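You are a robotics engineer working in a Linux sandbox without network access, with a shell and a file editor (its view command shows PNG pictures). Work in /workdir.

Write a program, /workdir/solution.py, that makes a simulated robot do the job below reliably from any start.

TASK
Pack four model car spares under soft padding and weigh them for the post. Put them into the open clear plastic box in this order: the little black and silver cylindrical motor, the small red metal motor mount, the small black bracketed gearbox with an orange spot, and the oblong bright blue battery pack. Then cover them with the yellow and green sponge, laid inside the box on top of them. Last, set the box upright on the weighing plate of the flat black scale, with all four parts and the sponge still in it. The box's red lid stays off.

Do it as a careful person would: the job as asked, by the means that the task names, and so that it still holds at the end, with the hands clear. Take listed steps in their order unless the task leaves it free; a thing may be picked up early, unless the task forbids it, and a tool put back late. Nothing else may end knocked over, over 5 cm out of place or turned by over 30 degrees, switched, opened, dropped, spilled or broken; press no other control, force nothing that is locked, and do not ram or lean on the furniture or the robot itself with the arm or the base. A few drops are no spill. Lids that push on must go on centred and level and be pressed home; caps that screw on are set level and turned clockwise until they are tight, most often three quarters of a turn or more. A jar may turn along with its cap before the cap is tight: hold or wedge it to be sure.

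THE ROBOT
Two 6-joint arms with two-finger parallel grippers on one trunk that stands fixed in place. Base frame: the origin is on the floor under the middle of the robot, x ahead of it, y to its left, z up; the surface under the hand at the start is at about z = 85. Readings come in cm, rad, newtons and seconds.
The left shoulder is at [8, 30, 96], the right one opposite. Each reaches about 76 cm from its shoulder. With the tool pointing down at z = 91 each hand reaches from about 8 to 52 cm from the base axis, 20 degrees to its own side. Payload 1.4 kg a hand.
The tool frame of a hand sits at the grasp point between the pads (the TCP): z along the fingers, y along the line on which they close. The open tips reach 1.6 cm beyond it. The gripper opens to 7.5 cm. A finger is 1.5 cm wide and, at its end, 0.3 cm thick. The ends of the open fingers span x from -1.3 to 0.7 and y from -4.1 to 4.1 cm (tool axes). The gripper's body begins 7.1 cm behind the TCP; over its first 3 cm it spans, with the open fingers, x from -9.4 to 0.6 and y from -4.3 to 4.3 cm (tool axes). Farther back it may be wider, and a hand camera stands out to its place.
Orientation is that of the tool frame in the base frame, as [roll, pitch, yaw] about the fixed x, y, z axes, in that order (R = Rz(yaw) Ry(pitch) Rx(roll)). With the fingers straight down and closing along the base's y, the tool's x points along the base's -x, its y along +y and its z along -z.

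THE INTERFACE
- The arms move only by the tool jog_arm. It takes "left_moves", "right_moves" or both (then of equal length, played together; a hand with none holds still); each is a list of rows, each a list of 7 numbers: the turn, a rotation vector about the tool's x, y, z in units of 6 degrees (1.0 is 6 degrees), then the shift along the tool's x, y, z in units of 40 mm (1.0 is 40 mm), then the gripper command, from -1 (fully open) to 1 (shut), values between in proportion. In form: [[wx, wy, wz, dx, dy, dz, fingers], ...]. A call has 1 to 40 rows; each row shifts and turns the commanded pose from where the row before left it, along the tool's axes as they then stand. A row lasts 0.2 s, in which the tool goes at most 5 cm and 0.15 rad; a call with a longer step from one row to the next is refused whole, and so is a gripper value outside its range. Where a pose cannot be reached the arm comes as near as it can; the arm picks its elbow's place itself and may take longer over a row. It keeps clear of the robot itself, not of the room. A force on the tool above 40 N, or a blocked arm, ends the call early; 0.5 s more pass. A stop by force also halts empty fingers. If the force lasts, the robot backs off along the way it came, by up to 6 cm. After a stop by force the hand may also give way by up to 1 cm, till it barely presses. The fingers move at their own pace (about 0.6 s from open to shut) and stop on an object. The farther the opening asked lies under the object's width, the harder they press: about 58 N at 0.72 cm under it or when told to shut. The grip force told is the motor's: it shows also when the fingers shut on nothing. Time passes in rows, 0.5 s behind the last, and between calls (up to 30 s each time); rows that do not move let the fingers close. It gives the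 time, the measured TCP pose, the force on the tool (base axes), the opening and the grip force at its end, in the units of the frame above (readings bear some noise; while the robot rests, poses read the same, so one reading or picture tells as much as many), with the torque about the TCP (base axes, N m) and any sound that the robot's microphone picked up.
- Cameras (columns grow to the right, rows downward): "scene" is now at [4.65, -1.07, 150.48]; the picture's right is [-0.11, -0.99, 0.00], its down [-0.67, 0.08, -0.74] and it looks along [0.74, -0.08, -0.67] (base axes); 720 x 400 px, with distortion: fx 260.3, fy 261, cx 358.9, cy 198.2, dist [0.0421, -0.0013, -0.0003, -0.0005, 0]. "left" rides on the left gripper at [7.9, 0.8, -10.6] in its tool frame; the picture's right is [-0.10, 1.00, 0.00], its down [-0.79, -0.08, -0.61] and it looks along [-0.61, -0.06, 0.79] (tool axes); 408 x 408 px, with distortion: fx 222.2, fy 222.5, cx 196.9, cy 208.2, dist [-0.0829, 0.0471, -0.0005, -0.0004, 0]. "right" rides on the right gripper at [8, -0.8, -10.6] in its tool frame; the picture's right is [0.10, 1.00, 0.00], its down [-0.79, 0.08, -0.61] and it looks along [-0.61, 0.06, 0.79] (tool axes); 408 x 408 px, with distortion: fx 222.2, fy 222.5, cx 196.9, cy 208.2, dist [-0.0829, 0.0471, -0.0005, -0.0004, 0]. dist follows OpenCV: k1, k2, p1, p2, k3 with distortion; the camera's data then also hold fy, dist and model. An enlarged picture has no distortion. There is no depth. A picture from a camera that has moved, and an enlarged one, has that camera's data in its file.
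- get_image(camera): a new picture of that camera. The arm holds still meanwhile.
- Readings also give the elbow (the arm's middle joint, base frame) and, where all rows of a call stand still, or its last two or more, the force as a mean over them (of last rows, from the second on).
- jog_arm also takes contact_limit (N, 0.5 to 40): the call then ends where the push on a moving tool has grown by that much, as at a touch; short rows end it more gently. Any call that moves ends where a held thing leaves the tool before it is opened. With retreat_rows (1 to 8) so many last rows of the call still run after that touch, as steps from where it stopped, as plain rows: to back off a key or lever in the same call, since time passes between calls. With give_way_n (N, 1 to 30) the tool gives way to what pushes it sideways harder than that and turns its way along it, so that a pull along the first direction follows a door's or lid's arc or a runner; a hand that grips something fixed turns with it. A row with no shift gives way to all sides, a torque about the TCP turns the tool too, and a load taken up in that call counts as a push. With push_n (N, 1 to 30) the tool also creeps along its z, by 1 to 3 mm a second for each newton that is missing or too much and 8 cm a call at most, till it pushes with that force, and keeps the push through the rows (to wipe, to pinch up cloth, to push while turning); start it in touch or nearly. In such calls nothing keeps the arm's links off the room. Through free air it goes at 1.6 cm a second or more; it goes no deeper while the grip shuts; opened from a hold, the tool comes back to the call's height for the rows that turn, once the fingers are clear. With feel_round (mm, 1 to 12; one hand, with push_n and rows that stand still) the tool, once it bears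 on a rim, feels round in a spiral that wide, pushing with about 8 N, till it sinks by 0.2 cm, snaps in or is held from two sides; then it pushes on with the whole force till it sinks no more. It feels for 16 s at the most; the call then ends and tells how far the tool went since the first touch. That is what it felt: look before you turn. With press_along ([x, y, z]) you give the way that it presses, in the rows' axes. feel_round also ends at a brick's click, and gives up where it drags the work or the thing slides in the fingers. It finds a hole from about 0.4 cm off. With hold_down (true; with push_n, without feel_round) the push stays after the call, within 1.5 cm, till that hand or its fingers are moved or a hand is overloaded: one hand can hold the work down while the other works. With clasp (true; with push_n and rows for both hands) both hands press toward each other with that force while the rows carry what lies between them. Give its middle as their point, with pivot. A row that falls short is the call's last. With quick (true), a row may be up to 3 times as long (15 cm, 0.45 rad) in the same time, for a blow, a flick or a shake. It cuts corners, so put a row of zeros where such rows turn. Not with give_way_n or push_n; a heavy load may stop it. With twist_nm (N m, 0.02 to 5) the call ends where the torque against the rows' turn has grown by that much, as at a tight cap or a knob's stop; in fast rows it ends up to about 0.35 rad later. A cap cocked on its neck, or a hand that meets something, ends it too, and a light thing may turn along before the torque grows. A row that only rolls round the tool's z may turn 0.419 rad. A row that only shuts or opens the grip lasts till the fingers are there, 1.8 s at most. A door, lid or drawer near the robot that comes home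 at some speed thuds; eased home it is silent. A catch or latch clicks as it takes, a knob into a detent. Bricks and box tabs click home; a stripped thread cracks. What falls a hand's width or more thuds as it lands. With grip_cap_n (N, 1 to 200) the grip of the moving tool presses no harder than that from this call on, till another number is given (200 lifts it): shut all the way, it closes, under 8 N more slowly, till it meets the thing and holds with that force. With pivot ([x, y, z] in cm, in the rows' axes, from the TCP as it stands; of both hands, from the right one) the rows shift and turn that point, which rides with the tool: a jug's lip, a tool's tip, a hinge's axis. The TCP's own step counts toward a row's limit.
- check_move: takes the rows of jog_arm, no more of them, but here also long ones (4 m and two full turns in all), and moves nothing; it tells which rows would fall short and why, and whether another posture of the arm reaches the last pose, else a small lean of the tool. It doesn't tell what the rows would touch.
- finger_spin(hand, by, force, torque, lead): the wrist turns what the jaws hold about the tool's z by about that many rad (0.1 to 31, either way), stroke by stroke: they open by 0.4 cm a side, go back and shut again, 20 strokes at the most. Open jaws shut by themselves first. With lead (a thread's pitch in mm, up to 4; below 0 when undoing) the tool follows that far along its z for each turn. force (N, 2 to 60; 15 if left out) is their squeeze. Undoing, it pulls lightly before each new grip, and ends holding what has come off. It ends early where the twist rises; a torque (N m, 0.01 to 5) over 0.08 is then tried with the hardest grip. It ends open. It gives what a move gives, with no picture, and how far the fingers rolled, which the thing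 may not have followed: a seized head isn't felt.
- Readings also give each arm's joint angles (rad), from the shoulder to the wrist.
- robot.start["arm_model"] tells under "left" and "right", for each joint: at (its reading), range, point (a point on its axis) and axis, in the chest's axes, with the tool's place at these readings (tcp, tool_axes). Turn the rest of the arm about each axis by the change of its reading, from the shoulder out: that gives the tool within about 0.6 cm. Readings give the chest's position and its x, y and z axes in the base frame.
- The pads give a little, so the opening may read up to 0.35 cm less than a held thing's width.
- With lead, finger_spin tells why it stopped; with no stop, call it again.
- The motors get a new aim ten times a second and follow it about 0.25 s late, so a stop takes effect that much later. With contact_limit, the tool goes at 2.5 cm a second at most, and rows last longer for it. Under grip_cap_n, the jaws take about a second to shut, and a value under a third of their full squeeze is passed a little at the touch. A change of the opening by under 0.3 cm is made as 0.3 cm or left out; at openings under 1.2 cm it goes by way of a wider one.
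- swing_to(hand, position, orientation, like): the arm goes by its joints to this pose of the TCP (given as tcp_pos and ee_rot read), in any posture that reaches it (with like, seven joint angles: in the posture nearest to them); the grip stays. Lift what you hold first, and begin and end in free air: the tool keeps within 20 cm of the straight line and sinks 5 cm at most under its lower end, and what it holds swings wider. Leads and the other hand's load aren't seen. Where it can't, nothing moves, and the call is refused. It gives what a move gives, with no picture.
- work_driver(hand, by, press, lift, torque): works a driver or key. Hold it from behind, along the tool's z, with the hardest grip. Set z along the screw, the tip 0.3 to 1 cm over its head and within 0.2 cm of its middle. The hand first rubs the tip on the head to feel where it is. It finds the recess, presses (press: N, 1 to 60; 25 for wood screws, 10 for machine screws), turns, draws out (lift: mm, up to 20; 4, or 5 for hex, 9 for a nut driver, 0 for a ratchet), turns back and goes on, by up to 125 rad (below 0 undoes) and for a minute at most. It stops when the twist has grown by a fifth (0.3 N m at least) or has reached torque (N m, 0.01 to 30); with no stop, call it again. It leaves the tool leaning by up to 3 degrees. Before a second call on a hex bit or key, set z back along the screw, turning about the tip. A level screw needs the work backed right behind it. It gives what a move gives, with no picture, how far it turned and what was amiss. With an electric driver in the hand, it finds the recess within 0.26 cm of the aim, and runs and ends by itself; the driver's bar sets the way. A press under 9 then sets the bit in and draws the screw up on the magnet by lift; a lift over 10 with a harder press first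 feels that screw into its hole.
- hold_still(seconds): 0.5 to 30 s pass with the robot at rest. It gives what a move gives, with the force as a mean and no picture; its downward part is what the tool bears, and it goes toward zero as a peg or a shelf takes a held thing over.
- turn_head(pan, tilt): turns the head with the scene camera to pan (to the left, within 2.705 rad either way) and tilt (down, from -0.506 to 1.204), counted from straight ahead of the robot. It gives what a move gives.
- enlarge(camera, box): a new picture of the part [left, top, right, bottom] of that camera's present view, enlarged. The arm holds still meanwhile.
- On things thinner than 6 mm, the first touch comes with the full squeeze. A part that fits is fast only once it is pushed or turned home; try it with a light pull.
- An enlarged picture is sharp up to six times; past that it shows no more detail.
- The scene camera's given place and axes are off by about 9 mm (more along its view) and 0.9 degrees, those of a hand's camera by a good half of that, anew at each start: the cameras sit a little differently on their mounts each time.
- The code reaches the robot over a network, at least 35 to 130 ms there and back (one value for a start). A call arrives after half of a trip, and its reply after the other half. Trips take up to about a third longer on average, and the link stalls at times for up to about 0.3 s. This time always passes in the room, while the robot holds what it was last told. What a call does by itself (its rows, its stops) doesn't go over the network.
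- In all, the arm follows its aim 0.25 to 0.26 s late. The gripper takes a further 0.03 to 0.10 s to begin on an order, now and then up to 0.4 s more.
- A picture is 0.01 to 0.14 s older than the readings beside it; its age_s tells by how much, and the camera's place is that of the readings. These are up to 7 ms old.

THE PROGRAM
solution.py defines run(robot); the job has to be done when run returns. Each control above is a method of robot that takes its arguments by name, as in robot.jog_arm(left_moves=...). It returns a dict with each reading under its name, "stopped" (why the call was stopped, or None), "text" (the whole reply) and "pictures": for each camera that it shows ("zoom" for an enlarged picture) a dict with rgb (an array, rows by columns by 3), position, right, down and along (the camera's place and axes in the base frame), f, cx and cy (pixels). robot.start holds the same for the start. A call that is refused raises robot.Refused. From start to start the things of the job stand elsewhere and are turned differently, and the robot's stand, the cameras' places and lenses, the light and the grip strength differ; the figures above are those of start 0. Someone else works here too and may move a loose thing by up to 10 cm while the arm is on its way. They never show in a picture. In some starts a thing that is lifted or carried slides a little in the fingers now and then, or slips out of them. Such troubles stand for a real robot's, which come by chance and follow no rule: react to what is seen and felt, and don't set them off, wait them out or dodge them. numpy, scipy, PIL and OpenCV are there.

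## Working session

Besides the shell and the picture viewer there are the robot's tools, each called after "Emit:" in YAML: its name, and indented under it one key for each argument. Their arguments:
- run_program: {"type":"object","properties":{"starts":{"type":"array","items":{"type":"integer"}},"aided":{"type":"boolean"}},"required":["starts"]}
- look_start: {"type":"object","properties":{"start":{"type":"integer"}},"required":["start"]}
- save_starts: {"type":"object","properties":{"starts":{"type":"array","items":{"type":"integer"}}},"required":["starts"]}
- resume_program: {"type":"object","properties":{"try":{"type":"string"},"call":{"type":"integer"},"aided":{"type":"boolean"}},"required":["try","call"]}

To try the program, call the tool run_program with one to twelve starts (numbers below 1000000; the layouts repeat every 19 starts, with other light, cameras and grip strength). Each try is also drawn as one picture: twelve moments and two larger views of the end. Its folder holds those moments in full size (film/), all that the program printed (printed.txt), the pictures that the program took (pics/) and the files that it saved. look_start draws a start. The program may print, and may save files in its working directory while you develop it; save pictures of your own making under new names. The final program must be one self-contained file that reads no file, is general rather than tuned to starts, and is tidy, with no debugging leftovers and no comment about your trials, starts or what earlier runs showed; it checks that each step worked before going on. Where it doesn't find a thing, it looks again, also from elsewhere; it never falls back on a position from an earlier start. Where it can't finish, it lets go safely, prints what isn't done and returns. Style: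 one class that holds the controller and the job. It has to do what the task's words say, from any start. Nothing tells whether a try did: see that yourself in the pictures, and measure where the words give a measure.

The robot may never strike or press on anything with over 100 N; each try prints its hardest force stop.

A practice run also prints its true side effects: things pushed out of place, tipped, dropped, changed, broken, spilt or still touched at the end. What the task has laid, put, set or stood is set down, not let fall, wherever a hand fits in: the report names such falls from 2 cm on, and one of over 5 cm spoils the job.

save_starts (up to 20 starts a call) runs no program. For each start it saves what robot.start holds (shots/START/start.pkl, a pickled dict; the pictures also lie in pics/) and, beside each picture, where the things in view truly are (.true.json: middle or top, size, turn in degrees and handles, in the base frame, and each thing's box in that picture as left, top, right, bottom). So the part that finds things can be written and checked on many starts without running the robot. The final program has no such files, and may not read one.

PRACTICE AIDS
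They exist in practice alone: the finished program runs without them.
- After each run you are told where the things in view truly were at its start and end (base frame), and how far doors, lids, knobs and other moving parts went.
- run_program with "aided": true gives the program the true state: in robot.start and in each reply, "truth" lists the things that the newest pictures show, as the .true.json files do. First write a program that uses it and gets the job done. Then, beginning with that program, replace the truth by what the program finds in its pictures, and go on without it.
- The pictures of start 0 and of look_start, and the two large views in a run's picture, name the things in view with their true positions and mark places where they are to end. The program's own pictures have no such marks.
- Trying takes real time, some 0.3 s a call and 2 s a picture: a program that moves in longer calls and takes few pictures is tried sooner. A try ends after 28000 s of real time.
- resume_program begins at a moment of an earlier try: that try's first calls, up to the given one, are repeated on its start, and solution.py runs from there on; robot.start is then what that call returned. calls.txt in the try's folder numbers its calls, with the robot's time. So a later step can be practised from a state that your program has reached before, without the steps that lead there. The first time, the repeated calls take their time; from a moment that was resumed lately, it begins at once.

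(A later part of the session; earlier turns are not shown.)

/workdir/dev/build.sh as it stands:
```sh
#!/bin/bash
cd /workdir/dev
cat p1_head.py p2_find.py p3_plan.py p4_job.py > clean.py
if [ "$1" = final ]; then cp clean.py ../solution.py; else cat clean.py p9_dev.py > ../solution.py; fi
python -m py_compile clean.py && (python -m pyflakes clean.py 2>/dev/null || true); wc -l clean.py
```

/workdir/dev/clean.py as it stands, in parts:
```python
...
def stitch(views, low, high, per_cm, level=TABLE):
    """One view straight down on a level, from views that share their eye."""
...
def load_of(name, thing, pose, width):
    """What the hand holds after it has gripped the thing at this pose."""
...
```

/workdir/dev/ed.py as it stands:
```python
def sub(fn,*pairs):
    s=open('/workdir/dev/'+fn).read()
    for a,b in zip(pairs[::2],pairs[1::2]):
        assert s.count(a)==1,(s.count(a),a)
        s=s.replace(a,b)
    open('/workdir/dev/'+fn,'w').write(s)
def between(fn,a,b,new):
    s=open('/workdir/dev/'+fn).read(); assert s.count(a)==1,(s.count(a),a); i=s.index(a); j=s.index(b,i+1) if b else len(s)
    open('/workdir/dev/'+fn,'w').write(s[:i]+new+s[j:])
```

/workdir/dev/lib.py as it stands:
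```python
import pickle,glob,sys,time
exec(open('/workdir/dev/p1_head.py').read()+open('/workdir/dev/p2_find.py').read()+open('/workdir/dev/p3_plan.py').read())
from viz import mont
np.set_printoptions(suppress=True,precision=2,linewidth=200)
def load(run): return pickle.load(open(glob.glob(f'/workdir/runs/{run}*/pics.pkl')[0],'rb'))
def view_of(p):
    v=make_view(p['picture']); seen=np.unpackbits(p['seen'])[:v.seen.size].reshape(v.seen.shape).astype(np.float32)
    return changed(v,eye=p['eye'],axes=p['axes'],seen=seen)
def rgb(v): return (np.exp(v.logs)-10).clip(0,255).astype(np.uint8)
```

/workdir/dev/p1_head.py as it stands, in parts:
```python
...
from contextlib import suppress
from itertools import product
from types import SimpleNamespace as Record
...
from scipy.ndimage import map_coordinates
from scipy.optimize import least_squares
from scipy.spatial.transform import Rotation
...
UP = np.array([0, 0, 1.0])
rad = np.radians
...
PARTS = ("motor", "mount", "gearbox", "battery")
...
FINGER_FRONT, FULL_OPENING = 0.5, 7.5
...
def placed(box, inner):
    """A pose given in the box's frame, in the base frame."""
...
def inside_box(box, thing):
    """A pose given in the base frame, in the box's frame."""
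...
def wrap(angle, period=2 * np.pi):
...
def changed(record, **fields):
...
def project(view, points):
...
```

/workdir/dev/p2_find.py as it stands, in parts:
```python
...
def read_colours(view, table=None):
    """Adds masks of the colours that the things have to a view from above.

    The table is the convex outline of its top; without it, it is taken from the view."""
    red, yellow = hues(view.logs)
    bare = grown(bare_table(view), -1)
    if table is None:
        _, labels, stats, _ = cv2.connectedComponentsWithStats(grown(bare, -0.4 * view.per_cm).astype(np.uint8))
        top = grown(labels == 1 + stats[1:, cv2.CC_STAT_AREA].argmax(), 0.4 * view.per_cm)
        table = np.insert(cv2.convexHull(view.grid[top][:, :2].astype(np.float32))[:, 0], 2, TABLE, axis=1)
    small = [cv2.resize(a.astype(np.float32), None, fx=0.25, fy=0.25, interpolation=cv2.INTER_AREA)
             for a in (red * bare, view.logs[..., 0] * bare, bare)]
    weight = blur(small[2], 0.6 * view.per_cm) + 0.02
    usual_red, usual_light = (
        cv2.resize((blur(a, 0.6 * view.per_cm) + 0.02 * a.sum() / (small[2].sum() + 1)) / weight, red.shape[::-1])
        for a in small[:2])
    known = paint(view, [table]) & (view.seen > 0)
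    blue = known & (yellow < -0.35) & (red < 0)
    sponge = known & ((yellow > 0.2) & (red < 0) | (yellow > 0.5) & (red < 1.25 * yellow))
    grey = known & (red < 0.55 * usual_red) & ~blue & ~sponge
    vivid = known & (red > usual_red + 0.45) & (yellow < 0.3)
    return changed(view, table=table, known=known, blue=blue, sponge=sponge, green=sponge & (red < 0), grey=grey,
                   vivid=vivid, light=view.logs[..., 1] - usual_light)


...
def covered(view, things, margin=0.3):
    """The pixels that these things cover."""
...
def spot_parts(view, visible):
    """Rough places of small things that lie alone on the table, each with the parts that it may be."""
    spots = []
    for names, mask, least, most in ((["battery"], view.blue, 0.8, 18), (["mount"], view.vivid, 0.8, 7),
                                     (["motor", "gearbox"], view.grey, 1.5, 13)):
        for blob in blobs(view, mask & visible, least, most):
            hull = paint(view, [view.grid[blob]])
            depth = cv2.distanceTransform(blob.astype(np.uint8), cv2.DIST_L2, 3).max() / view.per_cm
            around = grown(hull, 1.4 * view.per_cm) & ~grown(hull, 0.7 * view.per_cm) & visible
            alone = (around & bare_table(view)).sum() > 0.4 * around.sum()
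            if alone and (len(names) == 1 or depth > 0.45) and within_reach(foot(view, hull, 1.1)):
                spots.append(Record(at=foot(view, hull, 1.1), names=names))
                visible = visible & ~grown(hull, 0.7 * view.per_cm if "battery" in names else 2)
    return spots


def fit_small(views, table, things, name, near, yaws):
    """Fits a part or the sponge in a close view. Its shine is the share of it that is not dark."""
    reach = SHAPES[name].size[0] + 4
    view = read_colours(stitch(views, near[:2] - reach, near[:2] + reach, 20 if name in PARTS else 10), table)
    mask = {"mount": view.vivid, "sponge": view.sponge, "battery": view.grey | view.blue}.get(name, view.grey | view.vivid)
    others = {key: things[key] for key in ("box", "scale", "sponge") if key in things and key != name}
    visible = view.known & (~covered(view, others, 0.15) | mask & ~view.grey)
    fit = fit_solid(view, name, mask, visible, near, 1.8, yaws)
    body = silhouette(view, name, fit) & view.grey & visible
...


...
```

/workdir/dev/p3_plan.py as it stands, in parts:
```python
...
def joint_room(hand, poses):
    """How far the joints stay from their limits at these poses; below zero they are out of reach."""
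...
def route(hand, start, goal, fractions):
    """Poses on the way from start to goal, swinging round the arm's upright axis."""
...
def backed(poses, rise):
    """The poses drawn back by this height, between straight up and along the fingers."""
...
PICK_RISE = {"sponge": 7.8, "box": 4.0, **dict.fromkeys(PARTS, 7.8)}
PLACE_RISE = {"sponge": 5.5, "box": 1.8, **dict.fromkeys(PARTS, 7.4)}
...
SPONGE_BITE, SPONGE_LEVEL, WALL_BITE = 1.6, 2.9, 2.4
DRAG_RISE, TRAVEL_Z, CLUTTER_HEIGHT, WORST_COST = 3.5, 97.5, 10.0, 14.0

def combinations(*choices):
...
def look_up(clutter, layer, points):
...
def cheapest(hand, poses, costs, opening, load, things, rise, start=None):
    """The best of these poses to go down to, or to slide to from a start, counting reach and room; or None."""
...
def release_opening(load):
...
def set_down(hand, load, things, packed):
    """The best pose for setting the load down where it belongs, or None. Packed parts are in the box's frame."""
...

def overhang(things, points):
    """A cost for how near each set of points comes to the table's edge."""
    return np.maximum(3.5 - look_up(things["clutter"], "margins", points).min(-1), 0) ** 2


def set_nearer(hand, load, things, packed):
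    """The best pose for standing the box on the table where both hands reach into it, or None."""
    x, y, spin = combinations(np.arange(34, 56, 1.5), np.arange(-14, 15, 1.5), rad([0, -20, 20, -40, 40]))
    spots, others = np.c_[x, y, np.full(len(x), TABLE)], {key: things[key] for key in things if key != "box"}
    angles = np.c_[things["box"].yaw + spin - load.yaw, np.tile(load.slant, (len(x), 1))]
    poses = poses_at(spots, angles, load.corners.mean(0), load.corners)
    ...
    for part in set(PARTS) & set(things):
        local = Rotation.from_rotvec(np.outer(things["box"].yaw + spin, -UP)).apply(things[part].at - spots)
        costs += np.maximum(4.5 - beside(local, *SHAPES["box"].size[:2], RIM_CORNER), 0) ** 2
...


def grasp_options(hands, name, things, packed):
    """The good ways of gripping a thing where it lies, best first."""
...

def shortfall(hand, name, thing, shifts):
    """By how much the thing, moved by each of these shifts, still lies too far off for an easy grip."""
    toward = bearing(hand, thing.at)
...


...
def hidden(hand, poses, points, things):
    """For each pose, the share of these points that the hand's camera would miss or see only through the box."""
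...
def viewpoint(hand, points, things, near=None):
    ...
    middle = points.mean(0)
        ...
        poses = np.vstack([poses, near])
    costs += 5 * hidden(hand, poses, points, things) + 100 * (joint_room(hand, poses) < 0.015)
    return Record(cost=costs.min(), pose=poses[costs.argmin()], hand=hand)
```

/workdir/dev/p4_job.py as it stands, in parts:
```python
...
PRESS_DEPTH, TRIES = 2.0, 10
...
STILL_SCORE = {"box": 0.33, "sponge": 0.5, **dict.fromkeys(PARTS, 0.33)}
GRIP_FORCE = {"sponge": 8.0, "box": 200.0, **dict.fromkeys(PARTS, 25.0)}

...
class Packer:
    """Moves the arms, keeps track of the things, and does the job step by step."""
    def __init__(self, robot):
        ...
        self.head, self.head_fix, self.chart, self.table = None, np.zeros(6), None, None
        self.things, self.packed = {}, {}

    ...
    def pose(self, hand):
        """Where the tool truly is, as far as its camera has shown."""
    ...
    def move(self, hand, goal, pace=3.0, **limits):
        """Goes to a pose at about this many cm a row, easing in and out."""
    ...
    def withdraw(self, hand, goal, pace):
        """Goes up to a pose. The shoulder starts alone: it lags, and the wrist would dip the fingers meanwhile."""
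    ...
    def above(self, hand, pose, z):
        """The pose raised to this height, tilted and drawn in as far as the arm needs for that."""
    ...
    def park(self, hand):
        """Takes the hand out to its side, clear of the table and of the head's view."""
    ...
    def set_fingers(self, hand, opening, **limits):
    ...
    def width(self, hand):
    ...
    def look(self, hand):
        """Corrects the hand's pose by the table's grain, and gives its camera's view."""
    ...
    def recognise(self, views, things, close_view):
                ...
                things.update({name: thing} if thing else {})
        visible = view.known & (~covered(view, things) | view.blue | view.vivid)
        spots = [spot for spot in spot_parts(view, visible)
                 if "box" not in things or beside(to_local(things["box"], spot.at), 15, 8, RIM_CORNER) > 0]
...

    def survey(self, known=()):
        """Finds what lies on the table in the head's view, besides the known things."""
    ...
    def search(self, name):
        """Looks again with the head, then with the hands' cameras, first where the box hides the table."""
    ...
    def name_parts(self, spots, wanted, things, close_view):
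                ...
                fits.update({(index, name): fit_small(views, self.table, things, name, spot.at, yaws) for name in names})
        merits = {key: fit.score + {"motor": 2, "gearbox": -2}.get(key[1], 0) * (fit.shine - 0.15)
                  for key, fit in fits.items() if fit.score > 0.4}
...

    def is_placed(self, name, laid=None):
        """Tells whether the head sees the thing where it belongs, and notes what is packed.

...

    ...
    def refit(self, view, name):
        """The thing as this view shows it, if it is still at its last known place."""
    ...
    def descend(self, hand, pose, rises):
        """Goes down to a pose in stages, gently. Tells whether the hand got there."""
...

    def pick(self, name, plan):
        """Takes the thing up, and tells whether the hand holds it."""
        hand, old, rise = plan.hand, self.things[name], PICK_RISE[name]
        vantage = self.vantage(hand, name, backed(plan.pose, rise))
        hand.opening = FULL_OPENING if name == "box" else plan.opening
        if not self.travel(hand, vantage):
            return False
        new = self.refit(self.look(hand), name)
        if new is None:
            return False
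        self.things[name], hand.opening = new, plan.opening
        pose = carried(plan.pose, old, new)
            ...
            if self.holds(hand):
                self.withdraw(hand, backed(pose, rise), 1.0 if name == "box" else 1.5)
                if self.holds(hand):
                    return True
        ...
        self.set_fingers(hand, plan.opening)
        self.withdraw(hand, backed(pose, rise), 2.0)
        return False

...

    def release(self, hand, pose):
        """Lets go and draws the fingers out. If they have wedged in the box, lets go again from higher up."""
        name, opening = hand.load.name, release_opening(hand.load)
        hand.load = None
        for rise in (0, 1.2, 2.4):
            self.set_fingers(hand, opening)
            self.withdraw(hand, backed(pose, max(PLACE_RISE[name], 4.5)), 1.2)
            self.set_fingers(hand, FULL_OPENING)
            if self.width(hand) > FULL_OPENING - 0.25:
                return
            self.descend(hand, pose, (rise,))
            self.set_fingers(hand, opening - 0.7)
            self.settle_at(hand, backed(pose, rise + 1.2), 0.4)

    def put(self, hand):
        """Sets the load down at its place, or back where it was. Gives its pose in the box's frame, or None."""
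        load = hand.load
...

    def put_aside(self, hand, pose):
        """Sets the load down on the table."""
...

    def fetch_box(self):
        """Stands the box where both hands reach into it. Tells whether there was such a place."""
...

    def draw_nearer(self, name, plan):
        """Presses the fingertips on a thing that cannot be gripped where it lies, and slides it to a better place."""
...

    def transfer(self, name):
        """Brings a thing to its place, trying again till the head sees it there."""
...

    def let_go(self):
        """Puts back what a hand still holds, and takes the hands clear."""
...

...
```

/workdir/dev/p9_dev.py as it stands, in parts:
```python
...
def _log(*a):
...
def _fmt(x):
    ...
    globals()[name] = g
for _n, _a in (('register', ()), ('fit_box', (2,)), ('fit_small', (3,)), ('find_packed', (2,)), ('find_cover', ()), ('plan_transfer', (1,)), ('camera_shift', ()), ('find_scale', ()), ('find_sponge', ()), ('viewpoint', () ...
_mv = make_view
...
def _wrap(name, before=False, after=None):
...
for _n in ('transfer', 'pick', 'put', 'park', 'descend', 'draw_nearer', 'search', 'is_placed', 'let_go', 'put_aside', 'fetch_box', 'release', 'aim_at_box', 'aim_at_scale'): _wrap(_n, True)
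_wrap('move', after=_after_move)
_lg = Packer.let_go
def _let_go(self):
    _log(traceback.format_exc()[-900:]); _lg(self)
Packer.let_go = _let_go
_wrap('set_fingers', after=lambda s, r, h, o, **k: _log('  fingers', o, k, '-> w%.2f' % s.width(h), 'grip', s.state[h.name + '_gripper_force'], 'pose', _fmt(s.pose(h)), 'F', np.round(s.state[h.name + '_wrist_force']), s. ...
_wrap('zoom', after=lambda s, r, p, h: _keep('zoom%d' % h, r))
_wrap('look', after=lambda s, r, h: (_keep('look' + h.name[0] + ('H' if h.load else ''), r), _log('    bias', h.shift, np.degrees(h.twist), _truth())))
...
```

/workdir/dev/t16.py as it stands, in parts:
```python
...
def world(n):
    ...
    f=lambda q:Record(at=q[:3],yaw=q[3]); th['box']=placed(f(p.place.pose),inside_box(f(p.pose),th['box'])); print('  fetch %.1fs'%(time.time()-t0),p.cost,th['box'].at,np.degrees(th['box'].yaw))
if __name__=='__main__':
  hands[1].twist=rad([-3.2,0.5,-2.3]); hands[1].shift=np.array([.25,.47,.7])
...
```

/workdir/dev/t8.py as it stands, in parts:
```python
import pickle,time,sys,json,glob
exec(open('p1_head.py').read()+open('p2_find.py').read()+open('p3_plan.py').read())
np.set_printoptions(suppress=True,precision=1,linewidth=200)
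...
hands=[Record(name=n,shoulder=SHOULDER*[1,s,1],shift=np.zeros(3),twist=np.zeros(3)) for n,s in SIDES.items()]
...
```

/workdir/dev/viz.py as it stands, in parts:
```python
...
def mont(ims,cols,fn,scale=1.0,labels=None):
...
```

```bash
cd /workdir/dev; python - <<'E'
from ed import *
sub('p2_find.py',
'''    return changed(view, table=table, known=known, blue=blue, sponge=sponge, green=sponge & (red < 0), grey=grey,
                   vivid=vivid, light=view.logs[..., 1] - usual_light)''',
'''    dark = known & (view.logs[..., 0] < usual_light - 0.75) & ~blue & ~sponge
    return changed(view, table=table, known=known, blue=blue, sponge=sponge, green=sponge & (red < 0), grey=grey,
                   vivid=vivid, metal=grey | dark, light=view.logs[..., 1] - usual_light)''',
'(["motor", "gearbox"], view.grey, 1.5, 13)','(["motor", "gearbox"], view.metal, 1.5, 13)',
'''    mask = {"mount": view.vivid, "sponge": view.sponge, "battery": view.grey | view.blue}.get(name, view.grey | view.vivid)
''','''    masks = {"mount": view.vivid, "sponge": view.sponge, "battery": view.grey | view.blue}
    mask = masks.get(name, view.metal | view.vivid)
''',
'| mask & ~view.grey)','| mask & ~view.metal)')
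sub('p3_plan.py',
'''def overhang(things, points):
    """A cost for how near each set of points comes to the table's edge."""
    return np.maximum(3.5 - look_up(things["clutter"], "margins", points).min(-1), 0) ** 2
''','''def overhang(things, points, margin=3.5):
    """A cost for how far each set of points comes within this margin of the table's edge."""
    return np.maximum(margin - look_up(things["clutter"], "margins", points).min(-1), 0) ** 2


def lift_off(hand, load, things):
    """The pose to lift a load to: low, and so far from the table's edge that it stays on the table if it slips."""
    if load.name != "box":
        x, y = combinations(*[np.arange(-8, 8.1, 1.0)] * 2)
        poses = load.source + np.c_[x, y, np.full(len(x), LIFT_RISE), np.zeros((len(x), 3))]
        costs = np.hypot(x, y) / 4 + overhang(things, poses[:, None, :3], SLIP_MARGIN) / 8
        others = {key: thing for key, thing in things.items() if key != load.name}
        best = cheapest(hand, poses, costs, load.width, load.corners, others, 0, backed(load.source, 1.0))
        if best:
            return best.pose
    return backed(load.source, PICK_RISE[load.name])
''',
'''def set_nearer(hand, load, things, packed):
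    """The best pose for standing the box on the table where both hands reach into it, or None."""
    x, y, spin = combinations(np.arange(34, 56, 1.5), np.arange(-14, 15, 1.5), rad([0, -20, 20, -40, 40]))
''','''def set_nearer(yaw, hand, load, things, packed):
    """The best pose for standing the box on the table at about this yaw, well within reach; or None."""
    x, y, spin = combinations(np.arange(34, 58, 1.5), np.arange(-18, 19, 1.5), rad([0, -10, 10]))
''',
'angles = np.c_[things["box"].yaw + spin - load.yaw,','angles = np.c_[yaw + spin - load.yaw,',
'np.outer(things["box"].yaw + spin, -UP)','np.outer(yaw + spin, -UP)',
'''def shortfall(''','''def plan_fetch(hands, things, packed, plan_next):
    """How to stand the box elsewhere so that the plan for the next step turns out best, or None."""
    box, plans = things["box"], []
    for spin in rad([0, -30, 30, -60, 60, -90, 90]):
        destination = partial(set_nearer, box.yaw + spin)
        plan = plan_transfer(hands, "box", things, packed, destination)
        if plan:
            grip, release = (Record(at=pose[:3], yaw=pose[3]) for pose in (plan.pose, plan.place.pose))
            following = plan_next({**things, "box": placed(release, inside_box(grip, box))})
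            if following:
                plans.append(changed(plan, cost=plan.cost / 3 + abs(spin) / 2 + following.cost, destination=destination))
    return min(plans, key=lambda plan: plan.cost, default=None)


def shortfall(''',
'DRAG_RISE, TRAVEL_Z, CLUTTER_HEIGHT, WORST_COST = 3.5, 97.5, 10.0, 14.0','''LIFT_RISE, DRAG_RISE, TRAVEL_Z, CLUTTER_HEIGHT, SLIP_MARGIN = 4.0, 3.5, 97.5, 10.0, 9.0
EASY_COST, WORST_COST = 5.0, 14.0''',
'''    costs += 5 * hidden(hand, poses, points, things) + 100 * (joint_room(hand, poses) < 0.015)
''','''    costs += 5 * hidden(hand, poses, points, things) + 100 * (joint_room(hand, poses) < 0.015)
    if hand.load:
        costs += overhang(things, poses[:, None, :3], SLIP_MARGIN - 3) / 10
''')
sub('p1_head.py','from itertools import product','from functools import partial\nfrom itertools import product')
sub('p4_job.py',
'''        visible = view.known & (~covered(view, things) | view.blue | view.vivid)
''','''        shade = covered(view, {"sponge": things["sponge"]}, 1.0) if "sponge" in things else False
        visible = view.known & (~(covered(view, things) | shade) | view.blue | view.vivid)
''',
'''    def pick(self, name, plan):
        """Takes the thing up, and tells whether the hand holds it."""
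''','''    def pick(self, name, plan):
        """Takes the thing up, and tells whether the hand holds it.

        If the hand's camera misses the thing, the head has to see it at that place once more."""
''',
'''        new = self.refit(self.look(hand), name)
        if new is None:
            return False
''','''        confirmed = np.linalg.norm(self.missed.pop(name, np.inf) - old.at) < 0.8
        new = self.refit(self.look(hand), name) or confirmed and old
        if not new:
            self.missed[name] = old.at
            return False
''',
'self.things, self.packed = {}, {}','self.things, self.packed, self.missed = {}, {}, {}',
'''                self.withdraw(hand, backed(pose, rise), 1.0 if name == "box" else 1.5)
''','''                self.withdraw(hand, lift_off(hand, hand.load, self.things), 1.0 if name == "box" else 1.8)
''',
'''        self.withdraw(hand, backed(pose, rise), 2.0)
        return False''','''        self.withdraw(hand, backed(np.r_[self.pose(hand)[:2], pose[2:]], rise), 2.0)
        return False''')
between('p4_job.py','    def release(self, hand, pose):','    def put(self, hand):','''    def release(self, hand, pose):
        """Lets go and draws the fingers out. If they wedge in the box, lets go again from a little higher up."""
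        name, opening = hand.load.name, release_opening(hand.load)
        hand.load = None
        for rise in (0, 1.0, 2.0):
            self.set_fingers(hand, opening)
            if self.width(hand) > opening - 0.1 or rise > 1:
                self.withdraw(hand, backed(pose, max(PLACE_RISE[name], 4.5)), 1.2)
                self.set_fingers(hand, FULL_OPENING)
                if self.width(hand) > FULL_OPENING - 0.25:
                    return
                self.descend(hand, pose, (rise,))
            self.set_fingers(hand, opening - 0.7)
            self.withdraw(hand, backed(pose, rise + 1.0), 1.0)

''')
between('p4_job.py','    def fetch_box(self):','    def draw_nearer','''    def fetch_box(self, plan):
        """Stands the box at a handier place on the table."""
        if self.pick("box", plan):
            place = plan.destination(plan.hand, plan.hand.load, self.things, self.packed) or plan.place
            self.put_aside(plan.hand, place.pose)
        self.park(plan.hand)

''')
between('p4_job.py','    def transfer(self, name):','    def let_go','''    def advance(self, name):
        """Takes a thing to its place or, if that cannot be done well, prepares the way. Tells how it was laid."""
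        carry_plan = partial(plan_transfer, self.hands, name, packed=self.packed)
        drag_plan = partial(plan_drag, self.hands, name)
        plan, fetch, drag, laid = carry_plan(self.things), None, None, None
        if name != "box":
            if (not plan or plan.cost > EASY_COST) and grasp_options(self.hands, name, self.things, self.packed):
                fetch = plan_fetch(self.hands, self.things, self.packed, carry_plan)
            if not plan and not fetch:
                drag = drag_plan(self.things)
                fetch = not drag and plan_fetch(self.hands, self.things, self.packed, drag_plan)
        if fetch and (not plan or fetch.cost < plan.cost - 1):
            self.fetch_box(fetch)
        elif plan:
            laid = self.put(plan.hand) if self.pick(name, plan) else None
            self.park(plan.hand)
        elif drag:
            self.draw_nearer(name, drag)
        else:
            raise RuntimeError(f"the {name} is out of reach")
        return laid

    def transfer(self, name):
        """Brings a thing to its place, trying again till the head sees it there."""
        laid = None
        for _ in range(TRIES):
            if self.is_placed(name, laid):
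                return
            for needed in ("box", "scale" if name == "box" else name):
                if needed not in self.things:
                    self.search(needed)
            laid = self.advance(name)
            self.survey()
        if not self.is_placed(name, laid):
            raise RuntimeError(f"the {name} could not be brought to its place")

''')
sub('p9_dev.py',"('plan_transfer', (1,)), ","('plan_fetch', ()), ('lift_off', ()), ", "_wrap('move', after=_after_move)\n","""_wrap('move', after=_after_move)
_pt = plan_transfer
def plan_transfer(*a, **k):
    r = _pt(*a, **k)
    if a[2] is _P[0].things and len(a) < 5: _log('    plan_transfer', a[1], '->', _fmt(r))
    return r
""")
E
./build.sh; sed -n 1,25p t8.py | cut -c1-220
cat > t22.py <<'E'
from lib import *
N={'motor': 'brushless motor', 'mount': 'motor mount', 'gearbox': 'small bracketed gearbox', 'battery': 'small battery pack'}
# head zooms and hand looks of motor / gearbox against each other and the truth
for d in sorted(glob.glob('/workdir/runs/01[1-9]*/pics.pkl')):
    run=d.split('/')[3]; P=load(run); o=run
    for name in ('motor','gearbox'):
        L=[p for p in P if p['tag'] in('lookl','lookr') and p['step']==name and name in p['things']]
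        if not L: continue
        p=L[0]; th=p['things']; tr=p['truth'][N[name]]
        Z=[z for z in P if z['tag']=='zoom25' and z['time']<p['time'] and np.linalg.norm(project(view_of(z),th[name].at)-view_of(z).centre*0-np.array(view_of(z).seen.shape[::-1])/2)<25]
        if not Z: continue
        f={k:fit_small([view_of(Z[-1])],p['table'],th,k,th[name].at,rad(np.arange(0,360,10))) for k in ('motor','gearbox')}
        h=fit_small([view_of(p)],p['table'],th,name,f[name].at,[f[name].yaw]); m={k:v.score+{'motor':2,'gearbox':-2}[k]*(v.shine-.15) for k,v in f.items()}
        o+=' | %s s%.2f merit%.2f/%.2f dyaw%4.0f hand s%.2f d%.2f'%(name[:3],f[name].score,m['motor'],m['gearbox'],np.degrees(wrap(f[name].yaw-rad(tr['yaw']))),h.score,np.linalg.norm(h.at-f[name].at))
    print(o)
E
python t22.py
```

```text
1445 clean.py
import pickle,time,sys,json,glob
exec(open('p1_head.py').read()+open('p2_find.py').read()+open('p3_plan.py').read())
np.set_printoptions(suppress=True,precision=1,linewidth=200)
import kin
hands=[Record(name=n,shoulder=SHOULDER*[1,s,1],shift=np.zeros(3),twist=np.zeros(3)) for n,s in SIDES.items()]
if 'ik' in sys.argv:
    st=pickle.load(open('../shots/0/start.pkl','rb')); A=kin.Arm(st['arm_model']['left']); rng=np.random.default_rng(0); bad=0
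    for i in range(300):
        p=np.array([rng.uniform(30,75),rng.uniform(-15,40),rng.uniform(86,100),rng.uniform(-2.4,2),rng.uniform(-.5,1),rng.uniform(-.3,.3)])
        r=joint_room(hands[0],p); q=A.ik(p[:3],tool_axes(p),m=0.0,it=200)
        if (r>0)!=(q is not None): bad+=1; print(p,round(float(r),3),q)
    print(bad); sys.exit()
N={'motor':'brushless motor','mount':'motor mount','gearbox':'small bracketed gearbox','battery':'small battery pack','sponge':'sponge','box':'food box','scale':'scale pan'}
def layout(n):
    T={}
    for f in glob.glob(f'../shots/{n}/pics/*.true.json'):
        j=json.load(open(f)); j=j if isinstance(j,list) else j.get('things',j)
        for t in j: T[t['name']]=t
    th={}
    for k,nm in N.items():
        t=T[nm]; c=np.array(t.get('centre',t.get('top')),float); c[2]=85; th[k]=Record(at=c,yaw=rad(t.get('yaw',0)))
    th['scale'].yaw-=np.pi/2; th['scale'].at=to_world(th['scale'],[-PLATE_OFFSET,0,0])
    st=pickle.load(open(f'../shots/{n}/start.pkl','rb')); v=read_colours(stitch([make_view(st['pictures']['scene'])],np.array([28.,-58]),np.array([92.,50]),8))
    f=fit_solid(v,'sponge',v.sponge,v.known,th['sponge'].at,3,rad(np.arange(0,180,6))); th['sponge'].yaw=f.yaw
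    th['box'].yaw=wrap(th['box'].yaw+np.pi/2,np.pi)-np.pi/2
011_start22 | mot s0.82 merit0.98/0.44 dyaw  -0 hand s0.62 d0.07 | gea s0.79 merit0.38/1.06 dyaw  -3 hand s0.62 d0.05
011_start26 | mot s0.81 merit1.00/0.51 dyaw  -2 hand s0.78 d0.07 | gea s0.80 merit0.46/1.03 dyaw  -1 hand s0.71 d0.05
011_start29 | mot s0.79 merit1.53/-0.07 dyaw  -2 hand s0.76 d0.00 | gea s0.76 merit0.80/0.42 dyaw  -7 hand s0.74 d0.00
011_start33 | mot s0.78 merit1.36/0.12 dyaw   0 hand s0.72 d0.14 | gea s0.77 merit0.48/0.98 dyaw 110 hand s0.67 d0.11
012_start48 | mot s0.75 merit1.50/-0.12 dyaw   1 hand s0.78 d0.00 | gea s0.76 merit0.49/0.87 dyaw  -2 hand s0.75 d0.10
012_start52 | mot s0.77 merit1.31/0.17 dyaw   0 hand s0.73 d0.11 | gea s0.76 merit0.49/0.95 dyaw 110 hand s0.65 d0.15
013_start21 | mot s0.77 merit1.03/0.36 dyaw  -2 hand s0.77 d0.10 | gea s0.78 merit0.43/1.04 dyaw  -2 hand s0.75 d0.11
013_start23 | mot s0.74 merit1.00/0.37 dyaw   0 hand s0.78 d0.05
013_start24 | mot s0.84 merit0.98/0.54 dyaw   0 hand s0.75 d0.05 | gea s0.77 merit0.40/1.03 dyaw  -7 hand s0.77 d0.07
013_start25 | mot s0.72 merit1.13/0.19 dyaw  -1 hand s0.58 d0.07 | gea s0.76 merit0.39/1.03 dyaw -10 hand s0.50 d0.18
013_start27 | mot s0.82 merit1.14/0.34 dyaw   1 hand s0.76 d0.00 | gea s0.70 merit0.37/0.96 dyaw  -2 hand s0.76 d0.00
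013_start28 | mot s0.81 merit1.30/0.23 dyaw   0 hand s0.60 d0.05
013_start30 | mot s0.77 merit0.86/0.55 dyaw   0 hand s0.68 d0.07 | gea s0.77 merit0.42/1.01 dyaw  -1 hand s0.57 d0.21
013_start71 | mot s0.80 merit1.28/0.19 dyaw  -2 hand s0.70 d0.10 | gea s0.76 merit0.45/0.98 dyaw 110 hand s0.66 d0.16
```

```bash
cd /workdir/dev; python - <<'E'
from ed import *
between('p4_job.py','        merits = {key: fit.score','    def is_placed','''        merits = np.zeros((len(spots), len(wanted)))
        for (index, name), fit in fits.items():
            if fit.score > 0.4:
                merits[index, wanted.index(name)] = 2 + fit.score + SHINE_WEIGHT.get(name, 0) * (fit.shine - 0.15)
        return {wanted[column]: fits[index, wanted[column]]
                for index, column in zip(*linear_sum_assignment(merits, maximize=True)) if merits[index, column]}

''')
sub('p4_job.py','GRIP_FORCE = {','SHINE_WEIGHT = {"motor": 2.0, "gearbox": -2.0}\nGRIP_FORCE = {')
sub('p1_head.py','import least_squares','import least_squares, linear_sum_assignment')
E
./build.sh; cat > t23.py <<'E'
src=open("t16.py").read(); exec(src[:src.index("if __name__")])
exec(open('p4_job.py').read())
F=lambda q:Record(at=q[:3],yaw=q[3])
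class Dry(Packer):
    def __init__(s,th,hands): s.things,s.packed,s.hands,s.out=th,{},hands,[]
    def park(s,h): pass
    def fetch_box(s,p):
        b=s.things['box']=placed(F(p.place.pose),inside_box(F(p.pose),s.things['box'])); b.at[2]=85; s.out.append('FETCH%.1f(%.0f,%.0f,%.0f)'%(p.cost,*b.at[:2],np.degrees(b.yaw)))
    def draw_nearer(s,n,p):
        b=s.things[n]=placed(F(p.end),inside_box(F(p.pose),s.things[n])); s.out.append('DRAG%.1f(%.0f,%.0f,%.0f)'%(p.cost,*b.at[:2],np.degrees(b.yaw)))
    def pick(s,n,p):
        s.n,s.p=n,p; lo=lift_off(p.hand,load_of(n,s.things[n],p.pose,p.width),s.things); d=np.linalg.norm((lo-p.pose)[:2])
        s.out.append('%s%s%.1f%s'%(n[:3],p.hand.name[0].upper(),p.cost,'' if n=='box' else '^' if lo[2]-p.pose[2]>5 else '>%.0f'%d if d>0.5 else '')); return True
    def put(s,h):
        new=placed(F(s.p.place.pose),inside_box(F(s.p.pose),s.things[s.n]))
        if s.n!='box': s.things.pop(s.n); s.packed[s.n]=inside_box(s.things['box'],new); s.packed[s.n].at[2]=1.8 if s.n=='sponge' else 0.4
        return True
def dry(th,hands):
    d=Dry(th,hands); t0=time.time()
    try:
        for n in [*PARTS,'sponge','box']:
            for i in range(8):
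                if d.advance(n): break
            else: d.out.append('STUCK'); break
    except RuntimeError as e: d.out.append('FAIL '+str(e))
    return ' '.join(d.out)+' %.0fs'%(time.time()-t0)
if __name__=='__main__':
    hands[1].twist=rad([-3.2,0.5,-2.3]); hands[1].shift=np.array([.25,.47,.7]); hands[0].twist=rad([-2,0.5,1])
    for n in map(int,sys.argv[1:]): print(n,dry(world(n),hands),flush=True)
E
(python t23.py 0 1 2 3 4 5 6 7 8 10 > /tmp/o1 &  python t23.py 9 11 12 13 14 15 16 17 18 > /tmp/o2; wait); cat /tmp/o1 /tmp/o2
```

```text
1444 clean.py
0 motL0.0>5 mouL0.2 geaL1.9 batL1.8 spoR2.7 boxR0.2 30s
1 motL0.0>6 FETCH2.6(40,0,-29) mouL0.7>1 geaL1.7 batL1.8>5 spoR6.0 boxL2.2 158s
2 motL0.0>1 mouL1.3>3 geaL1.5>1 batL1.3 spoR2.2 boxR0.1 31s
3 motL0.0>5 mouR0.9>2 geaL1.0>1 batL1.0>4 spoR2.2 boxR0.1 17s
4 motL0.0>7 mouL1.3>4 geaL0.8 batL1.3>4 spoR2.3 boxR0.1 25s
5 motL0.0>3 mouL1.4 geaL1.1>2 batL4.1 spoR2.2 boxR0.1 45s
6 motL0.0 mouL1.3 geaL0.8 batL1.3>4 spoR2.2 boxR0.1 30s
7 motR0.0>6 mouR1.9 geaL2.3>2 batL1.2>1 spoR2.2>1 boxR0.1 32s
8 motL0.0>1 mouL1.7 geaL0.6>6 batL2.0>2 spoR2.2>7 boxR0.0 33s
10 motL1.2>3 mouL3.0 geaL3.2 batL2.8>4 DRAG5.4(63,-13,156) FETCH4.8(48,6,12) spoR3.2 boxL1.1 72s
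9 motL0.2 mouR2.1>4 geaL1.9>4 batL2.3>3 spoR2.2 boxR0.0 33s
11 motL0.0>3 mouL1.3>2 geaL1.9>2 batL1.1 spoR2.2 boxR0.1 22s
12 motL0.0>4 mouL1.3>2 geaL0.4>3 batL1.1>4 spoR2.2 boxR0.1 23s
13 motL0.2>6 mouL4.2>2 geaL3.2>3 batL2.0 spoR2.3 boxR0.1 44s
14 motL3.2>1 FETCH0.9(42,2,-43) mouL0.3>2 geaL1.6 batL1.6 DRAG5.6(63,-19,69) FETCH7.5(43,3,-23) spoR6.6>1 boxR1.2 200s
15 motL0.0>3 mouL1.7 geaL0.4 batL1.1>4 spoR2.2 boxR0.1 30s
16 motL0.3 FETCH3.5(40,-0,-151) mouR1.6>1 geaL0.4 batL0.5>5 spoR2.2 boxR0.5 142s
17 motL0.0 mouL2.0 geaL1.2>1 batL1.0>3 spoR2.2 boxR0.1 32s
18 motL0.1 mouL1.3>4 geaL0.8 batL1.3>1 spoR2.2 boxR0.1 23s
```

```bash
cd /workdir/dev; sed -i "s/s.out.append('%s%s%.1f%s'%(n\[:3\],p.hand.name\[0\].upper(),p.cost,/s.out.append('%s%s%.1f\/%.1f%s'%(n[:3],p.hand.name[0].upper(),p.cost,p.place.cost,/" t23.py; sed -i 's/EASY_COST, WORST_COST = 5.0/EASY_COST, WORST_COST = 15.0/' p3_plan.py; export OMP_NUM_THREADS=1 OPENBLAS_NUM_THREADS=1; (python t23.py 1 16 13 5 > /tmp/o1 &  python t23.py 14 10 > /tmp/o2; wait); cat /tmp/o1 /tmp/o2
```

```text
1 motL0.0/0.0>6 mouL6.6/5.0>3 geaL2.3/1.3>1 batL1.7/1.0>5 spoR6.9/3.6 boxL0.8/0.0 40s
16 motL0.3/0.3 mouR5.0/3.1>2 geaL1.2/1.2 batL1.7/1.7>5 spoR2.2/2.2 boxR0.2/0.2 47s
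13 motL0.2/0.2>6 mouL4.2/3.6>2 geaL3.2/1.9>3 batL2.0/2.0 spoR2.3/2.2 boxR0.1/0.1 44s
5 motL0.0/0.0>3 mouL1.4/1.4 geaL1.1/0.5>2 batL4.1/3.6 spoR2.2/2.2 boxR0.1/0.0 42s
14 motL3.2/3.1>1 mouL6.0/5.9>2 geaL3.8/3.5 batL6.5/6.4 DRAG7.4(66,-20,69) DRAG2.8(65,-19,54) spoR12.0/7.3 boxR1.3/0.1 41s
10 motL1.2/1.2>3 mouL3.0/2.8 geaL3.2/2.8 batL2.8/2.8>4 DRAG5.4(63,-13,156) spoR7.6/5.2>3 boxR1.2/0.1 43s
```

```bash
cd /workdir/dev; python - <<'E'
from ed import *
sub('p3_plan.py','EASY_COST, WORST_COST = 15.0','TIGHT_COST, WORST_COST = 5.5')
sub('p4_job.py','plan.cost > EASY_COST','plan.place.cost > TIGHT_COST')
E
./build.sh
cat > p9y.py <<'E'

# experiment: drop each thing once or twice while it is carried
_N = {}
_aim = Packer.aim_at_box
def _dropping(self, hand):
    name = hand.load.name; _N[name] = _N.get(name, 0) + 1
    if _N[name] <= 2:
        place = set_down(hand, hand.load, self.things, self.packed)
        a = self.above(hand, self.pose(hand), place.pose[2] + PLACE_RISE[name])
        self.move(hand, a, 2.2)
        _log('DROP', name, _fmt(self.pose(hand)))
        hand.opening = hand.load.width + 0.3
        self.move(hand, route(hand, a, backed(place.pose, PLACE_RISE[name]), [0.12])[0], 1.0)
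        self.set_fingers(hand, hand.opening); self.set_fingers(hand, 0.0)
        return None
    return _aim(self, hand)
Packer.aim_at_box = _dropping
E
cat p9y.py >> ../solution.py
```

```text
1444 clean.py
```

Emit:
run_program:
  starts: [31,34]
  aided: true

```text
start 31: the program ran to its end; ended at 719 s after 379 calls; force stops 0; side effects: none; picture: runs/014_start31/film.png
truly, at the start (base frame, cm): brushless motor middle [48.3, 22.8, 85.8], turned -52.0 degrees; food box middle [45.0, -5.0, 88.0], turned -90.0 degrees; motor mount middle [42.4, 15.9, 85.5], turned -90.0 degrees; small bracketed gearbox middle [56.0, 21.8, 85.6], turned -77.0 degrees; small battery pack middle [42.8, 22.3, 85.5], turned -126.0 degrees; sponge middle [50.9, -28.2, 86.6]; scale pan top [59.2, -5.0, 86.8], turned 90.0 degrees; scale middle [61.0, -5.0, 85.9], turned 90.0 degrees; scale tare button middle [69.6, 0.5, 86.9], slid to -0.0 (shut 0.0, open 0.2); front right wheel middle [73.1, -58.0, 96.6], turned to -0.0 degrees (shut 0.0, open 360.0)
truly, at the end (base frame, cm): brushless motor middle [60.5, -2.0, 88.0], turned -91.0 degrees; food box middle [59.2, -5.0, 89.8], turned -91.0 degrees; motor mount middle [57.6, -2.7, 87.7], turned -89.0 degrees; small battery pack middle [58.5, -8.3, 87.7], turned 175.0 degrees; sponge middle [59.1, -6.0, 90.1]
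truly, parts that move: scale tare button slides from 0 (shut) to 2 (open) mm: -0 at the start, -0 to -0 on the way, -0 at the end; front right wheel turns from 0 (shut) to 360 (open) degrees: -0 at the start, -0 to -0 on the way, -0 at the end; throttle stick turns from 0 (shut) to 25 (open) degrees: 0 at the start, 0 to 0 on the way, 0 at the end; front left wheel turns from 0 (shut) to 360 (open) degrees: -0 at the start, -0 to -0 on the way, -0 at the end; battery strap turns from 0 (shut) to 180 (open) degrees: 180 at the start, 180 to 180 on the way, 180 at the end; steering tie rod turns from 0 (shut) to 30 (open) degrees: -0 at the start, -0 to -0 on the way, -0 at the end; left steering knuckle turns from 0 (shut) to 28 (open) degrees: 0 at the start, 0 to 0 on the way, 0 at the end; radio power switch slides from 0 (shut) to 10 (open) mm: 0 at the start, 0 to 0 on the way, 0 at the end

start 34: the program ran to its end; ended at 795 s after 400 calls; force stops 0; side effects: none; picture: runs/014_start34/film.png
truly, at the start (base frame, cm): brushless motor middle [45.4, 19.0, 85.8], turned -7.0 degrees; food box middle [45.0, -5.0, 88.0], turned -90.0 degrees; motor mount middle [52.9, 7.5, 85.5], turned -45.0 degrees; small bracketed gearbox middle [47.1, 11.4, 85.6], turned 54.0 degrees; small battery pack middle [61.3, 20.5, 85.5], turned -165.0 degrees; sponge middle [56.4, -29.2, 86.6]; scale pan top [59.2, -5.0, 86.8], turned 90.0 degrees; scale middle [61.0, -5.0, 85.9], turned 90.0 degrees; scale tare button middle [69.6, 0.5, 86.9], slid to -0.0 (shut 0.0, open 0.2); front right wheel middle [73.1, -58.0, 96.6], turned to -0.0 degrees (shut 0.0, open 360.0)
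truly, at the end (base frame, cm): brushless motor middle [60.5, -1.9, 88.0], turned 88.0 degrees; food box middle [59.3, -4.9, 89.8], turned -90.0 degrees; motor mount middle [58.4, -1.5, 87.7], turned -14.0 degrees; sponge middle [59.3, -6.0, 90.3]; scale pan top [59.2, -5.0, 86.8], turned 90.0 degrees
truly, parts that move: scale tare button slides from 0 (shut) to 2 (open) mm: -0 at the start, -0 to -0 on the way, -0 at the end; front right wheel turns from 0 (shut) to 360 (open) degrees: -0 at the start, -0 to -0 on the way, -0 at the end; throttle stick turns from 0 (shut) to 25 (open) degrees: 0 at the start, 0 to 0 on the way, 0 at the end; radio power switch slides from 0 (shut) to 10 (open) mm: 0 at the start, 0 to 0 on the way, 0 at the end; steering tie rod turns from 0 (shut) to 30 (open) degrees: -0 at the start, -0 to -0 on the way, -0 at the end; steering stick turns from 0 (shut) to 25 (open) degrees: -0 at the start, -0 to -0 on the way, -0 at the end; battery strap turns from 0 (shut) to 180 (open) degrees: 180 at the start, 180 to 180 on the way, 180 at the end
```

```bash
cd /workdir/dev; python sumry.py 014; cat > t24.py <<'E'
from lib import *
import re
ims=[];labs=[]
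for d in sorted(glob.glob(f'/workdir/runs/{sys.argv[1]}*/dev.log')):
    run=d.split('/')[3]; P=load(run); L=open(d).read().split('\n')
    for i,l in enumerate(L):
        if ' DROP ' in l:
            t=float(l.split()[0]); name=l.split()[2]; at=np.array([*map(float,re.findall(r'-?[\d.]+',l.split('[')[1])[:2])])
            s=[x for x in L[i:] if ' survey ' in x][0]; m=re.search(name+r':\(([-\d.]+),([-\d.]+),\S+ (\S+) (\S+)',s)
            w=[re.search(r'w([\d.]+)',x).group(1) for x in L[i+1:] if 'fingers 0.0 {\'grip' in x][:1]
            print(run[9:],name,'moved %.1f'%np.hypot(float(m.group(1))-at[0],float(m.group(2))-at[1]) if m else 'lost',m and m.group(4),w,end=' | ')
            if m:
                c=np.array([float(m.group(1)),float(m.group(2))]); Z=[p for p in P if p['time']>t and p['tag'] in('lookl','lookr')][0]; r=8 if name=='sponge' else 3
                ims.append(rgb(stitch([view_of(Z)],c-r,c+r,60/r))); labs.append(name[:3])
    print()
mont(ims,10,'/tmp/a.png',1.05,labs)
E
python t24.py 014
```

```text
014_start31 718.1 mot:PUTNONE@65 mot:PICKFAIL@92 mot:PUTNONE@122 mou:PUTNONE@213 mou:PUTNONE@255 gea:PUTNONE@349 gea:PUTNONE@386 bat:PUTNONE@473 bat:PUTNONE@507 w4.85 w0.00 spo:PUTNONE@590 w4.58 w0.00 spo:PUTNONE@624 w4.81 (1.10,0.40 y4 s0.93) (1.10,0.50 y6 s0.89) 
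014_start34 794.3 mot:PICKFAIL@64 mot:PUTNONE@99 mot:PUTNONE@134 mou:PUTNONE@233 mou:PUTNONE@284 gea:PUTNONE@380 gea:PUTNONE@412 bat:PUTNONE@497 bat:PUTNONE@536 w4.25 w0.00 spo:PUTNONE@632 w3.78 w0.00 spo:PUTNONE@669 w4.33 spo:reg0@705 spo:moved@705 spo:reg0@728 spo:moved@728 (1.31,0.47 y2 s0.93) (1.11,0.79 y4 s0.92) 
31 motor moved 1.3 s0.75 ['0.00'] | 31 motor moved 0.4 s0.75 ['1.54'] | 31 mount moved 0.1 s0.80 ['1.35'] | 31 mount moved 0.3 s0.81 ['1.35'] | 31 gearbox moved 0.4 s0.77 ['2.13'] | 31 gearbox moved 0.5 s0.77 ['2.13'] | 31 battery moved 0.8 s0.95 ['2.22'] | 31 battery moved 0.3 s0.95 ['2.20'] | 31 sponge moved 1.1 s0.97) ['4.58'] | 31 sponge moved 0.6 s0.97) ['4.81'] | 
34 motor moved 0.7 s0.78 ['1.52'] | 34 motor moved 0.8 s0.78 ['1.52'] | 34 mount moved 0.8 s0.81 ['1.83'] | 34 mount moved 0.7 s0.82 ['1.79'] | 34 gearbox moved 0.5 s0.81 ['2.15'] | 34 gearbox moved 0.5 s0.81 ['2.11'] | 34 battery moved 0.8 s0.95 ['2.18'] | 34 battery moved 0.7 s0.94 ['2.18'] | 34 sponge moved 0.8 s0.93) ['3.78'] | 34 sponge moved 0.3 s0.93) ['4.33'] | 
```

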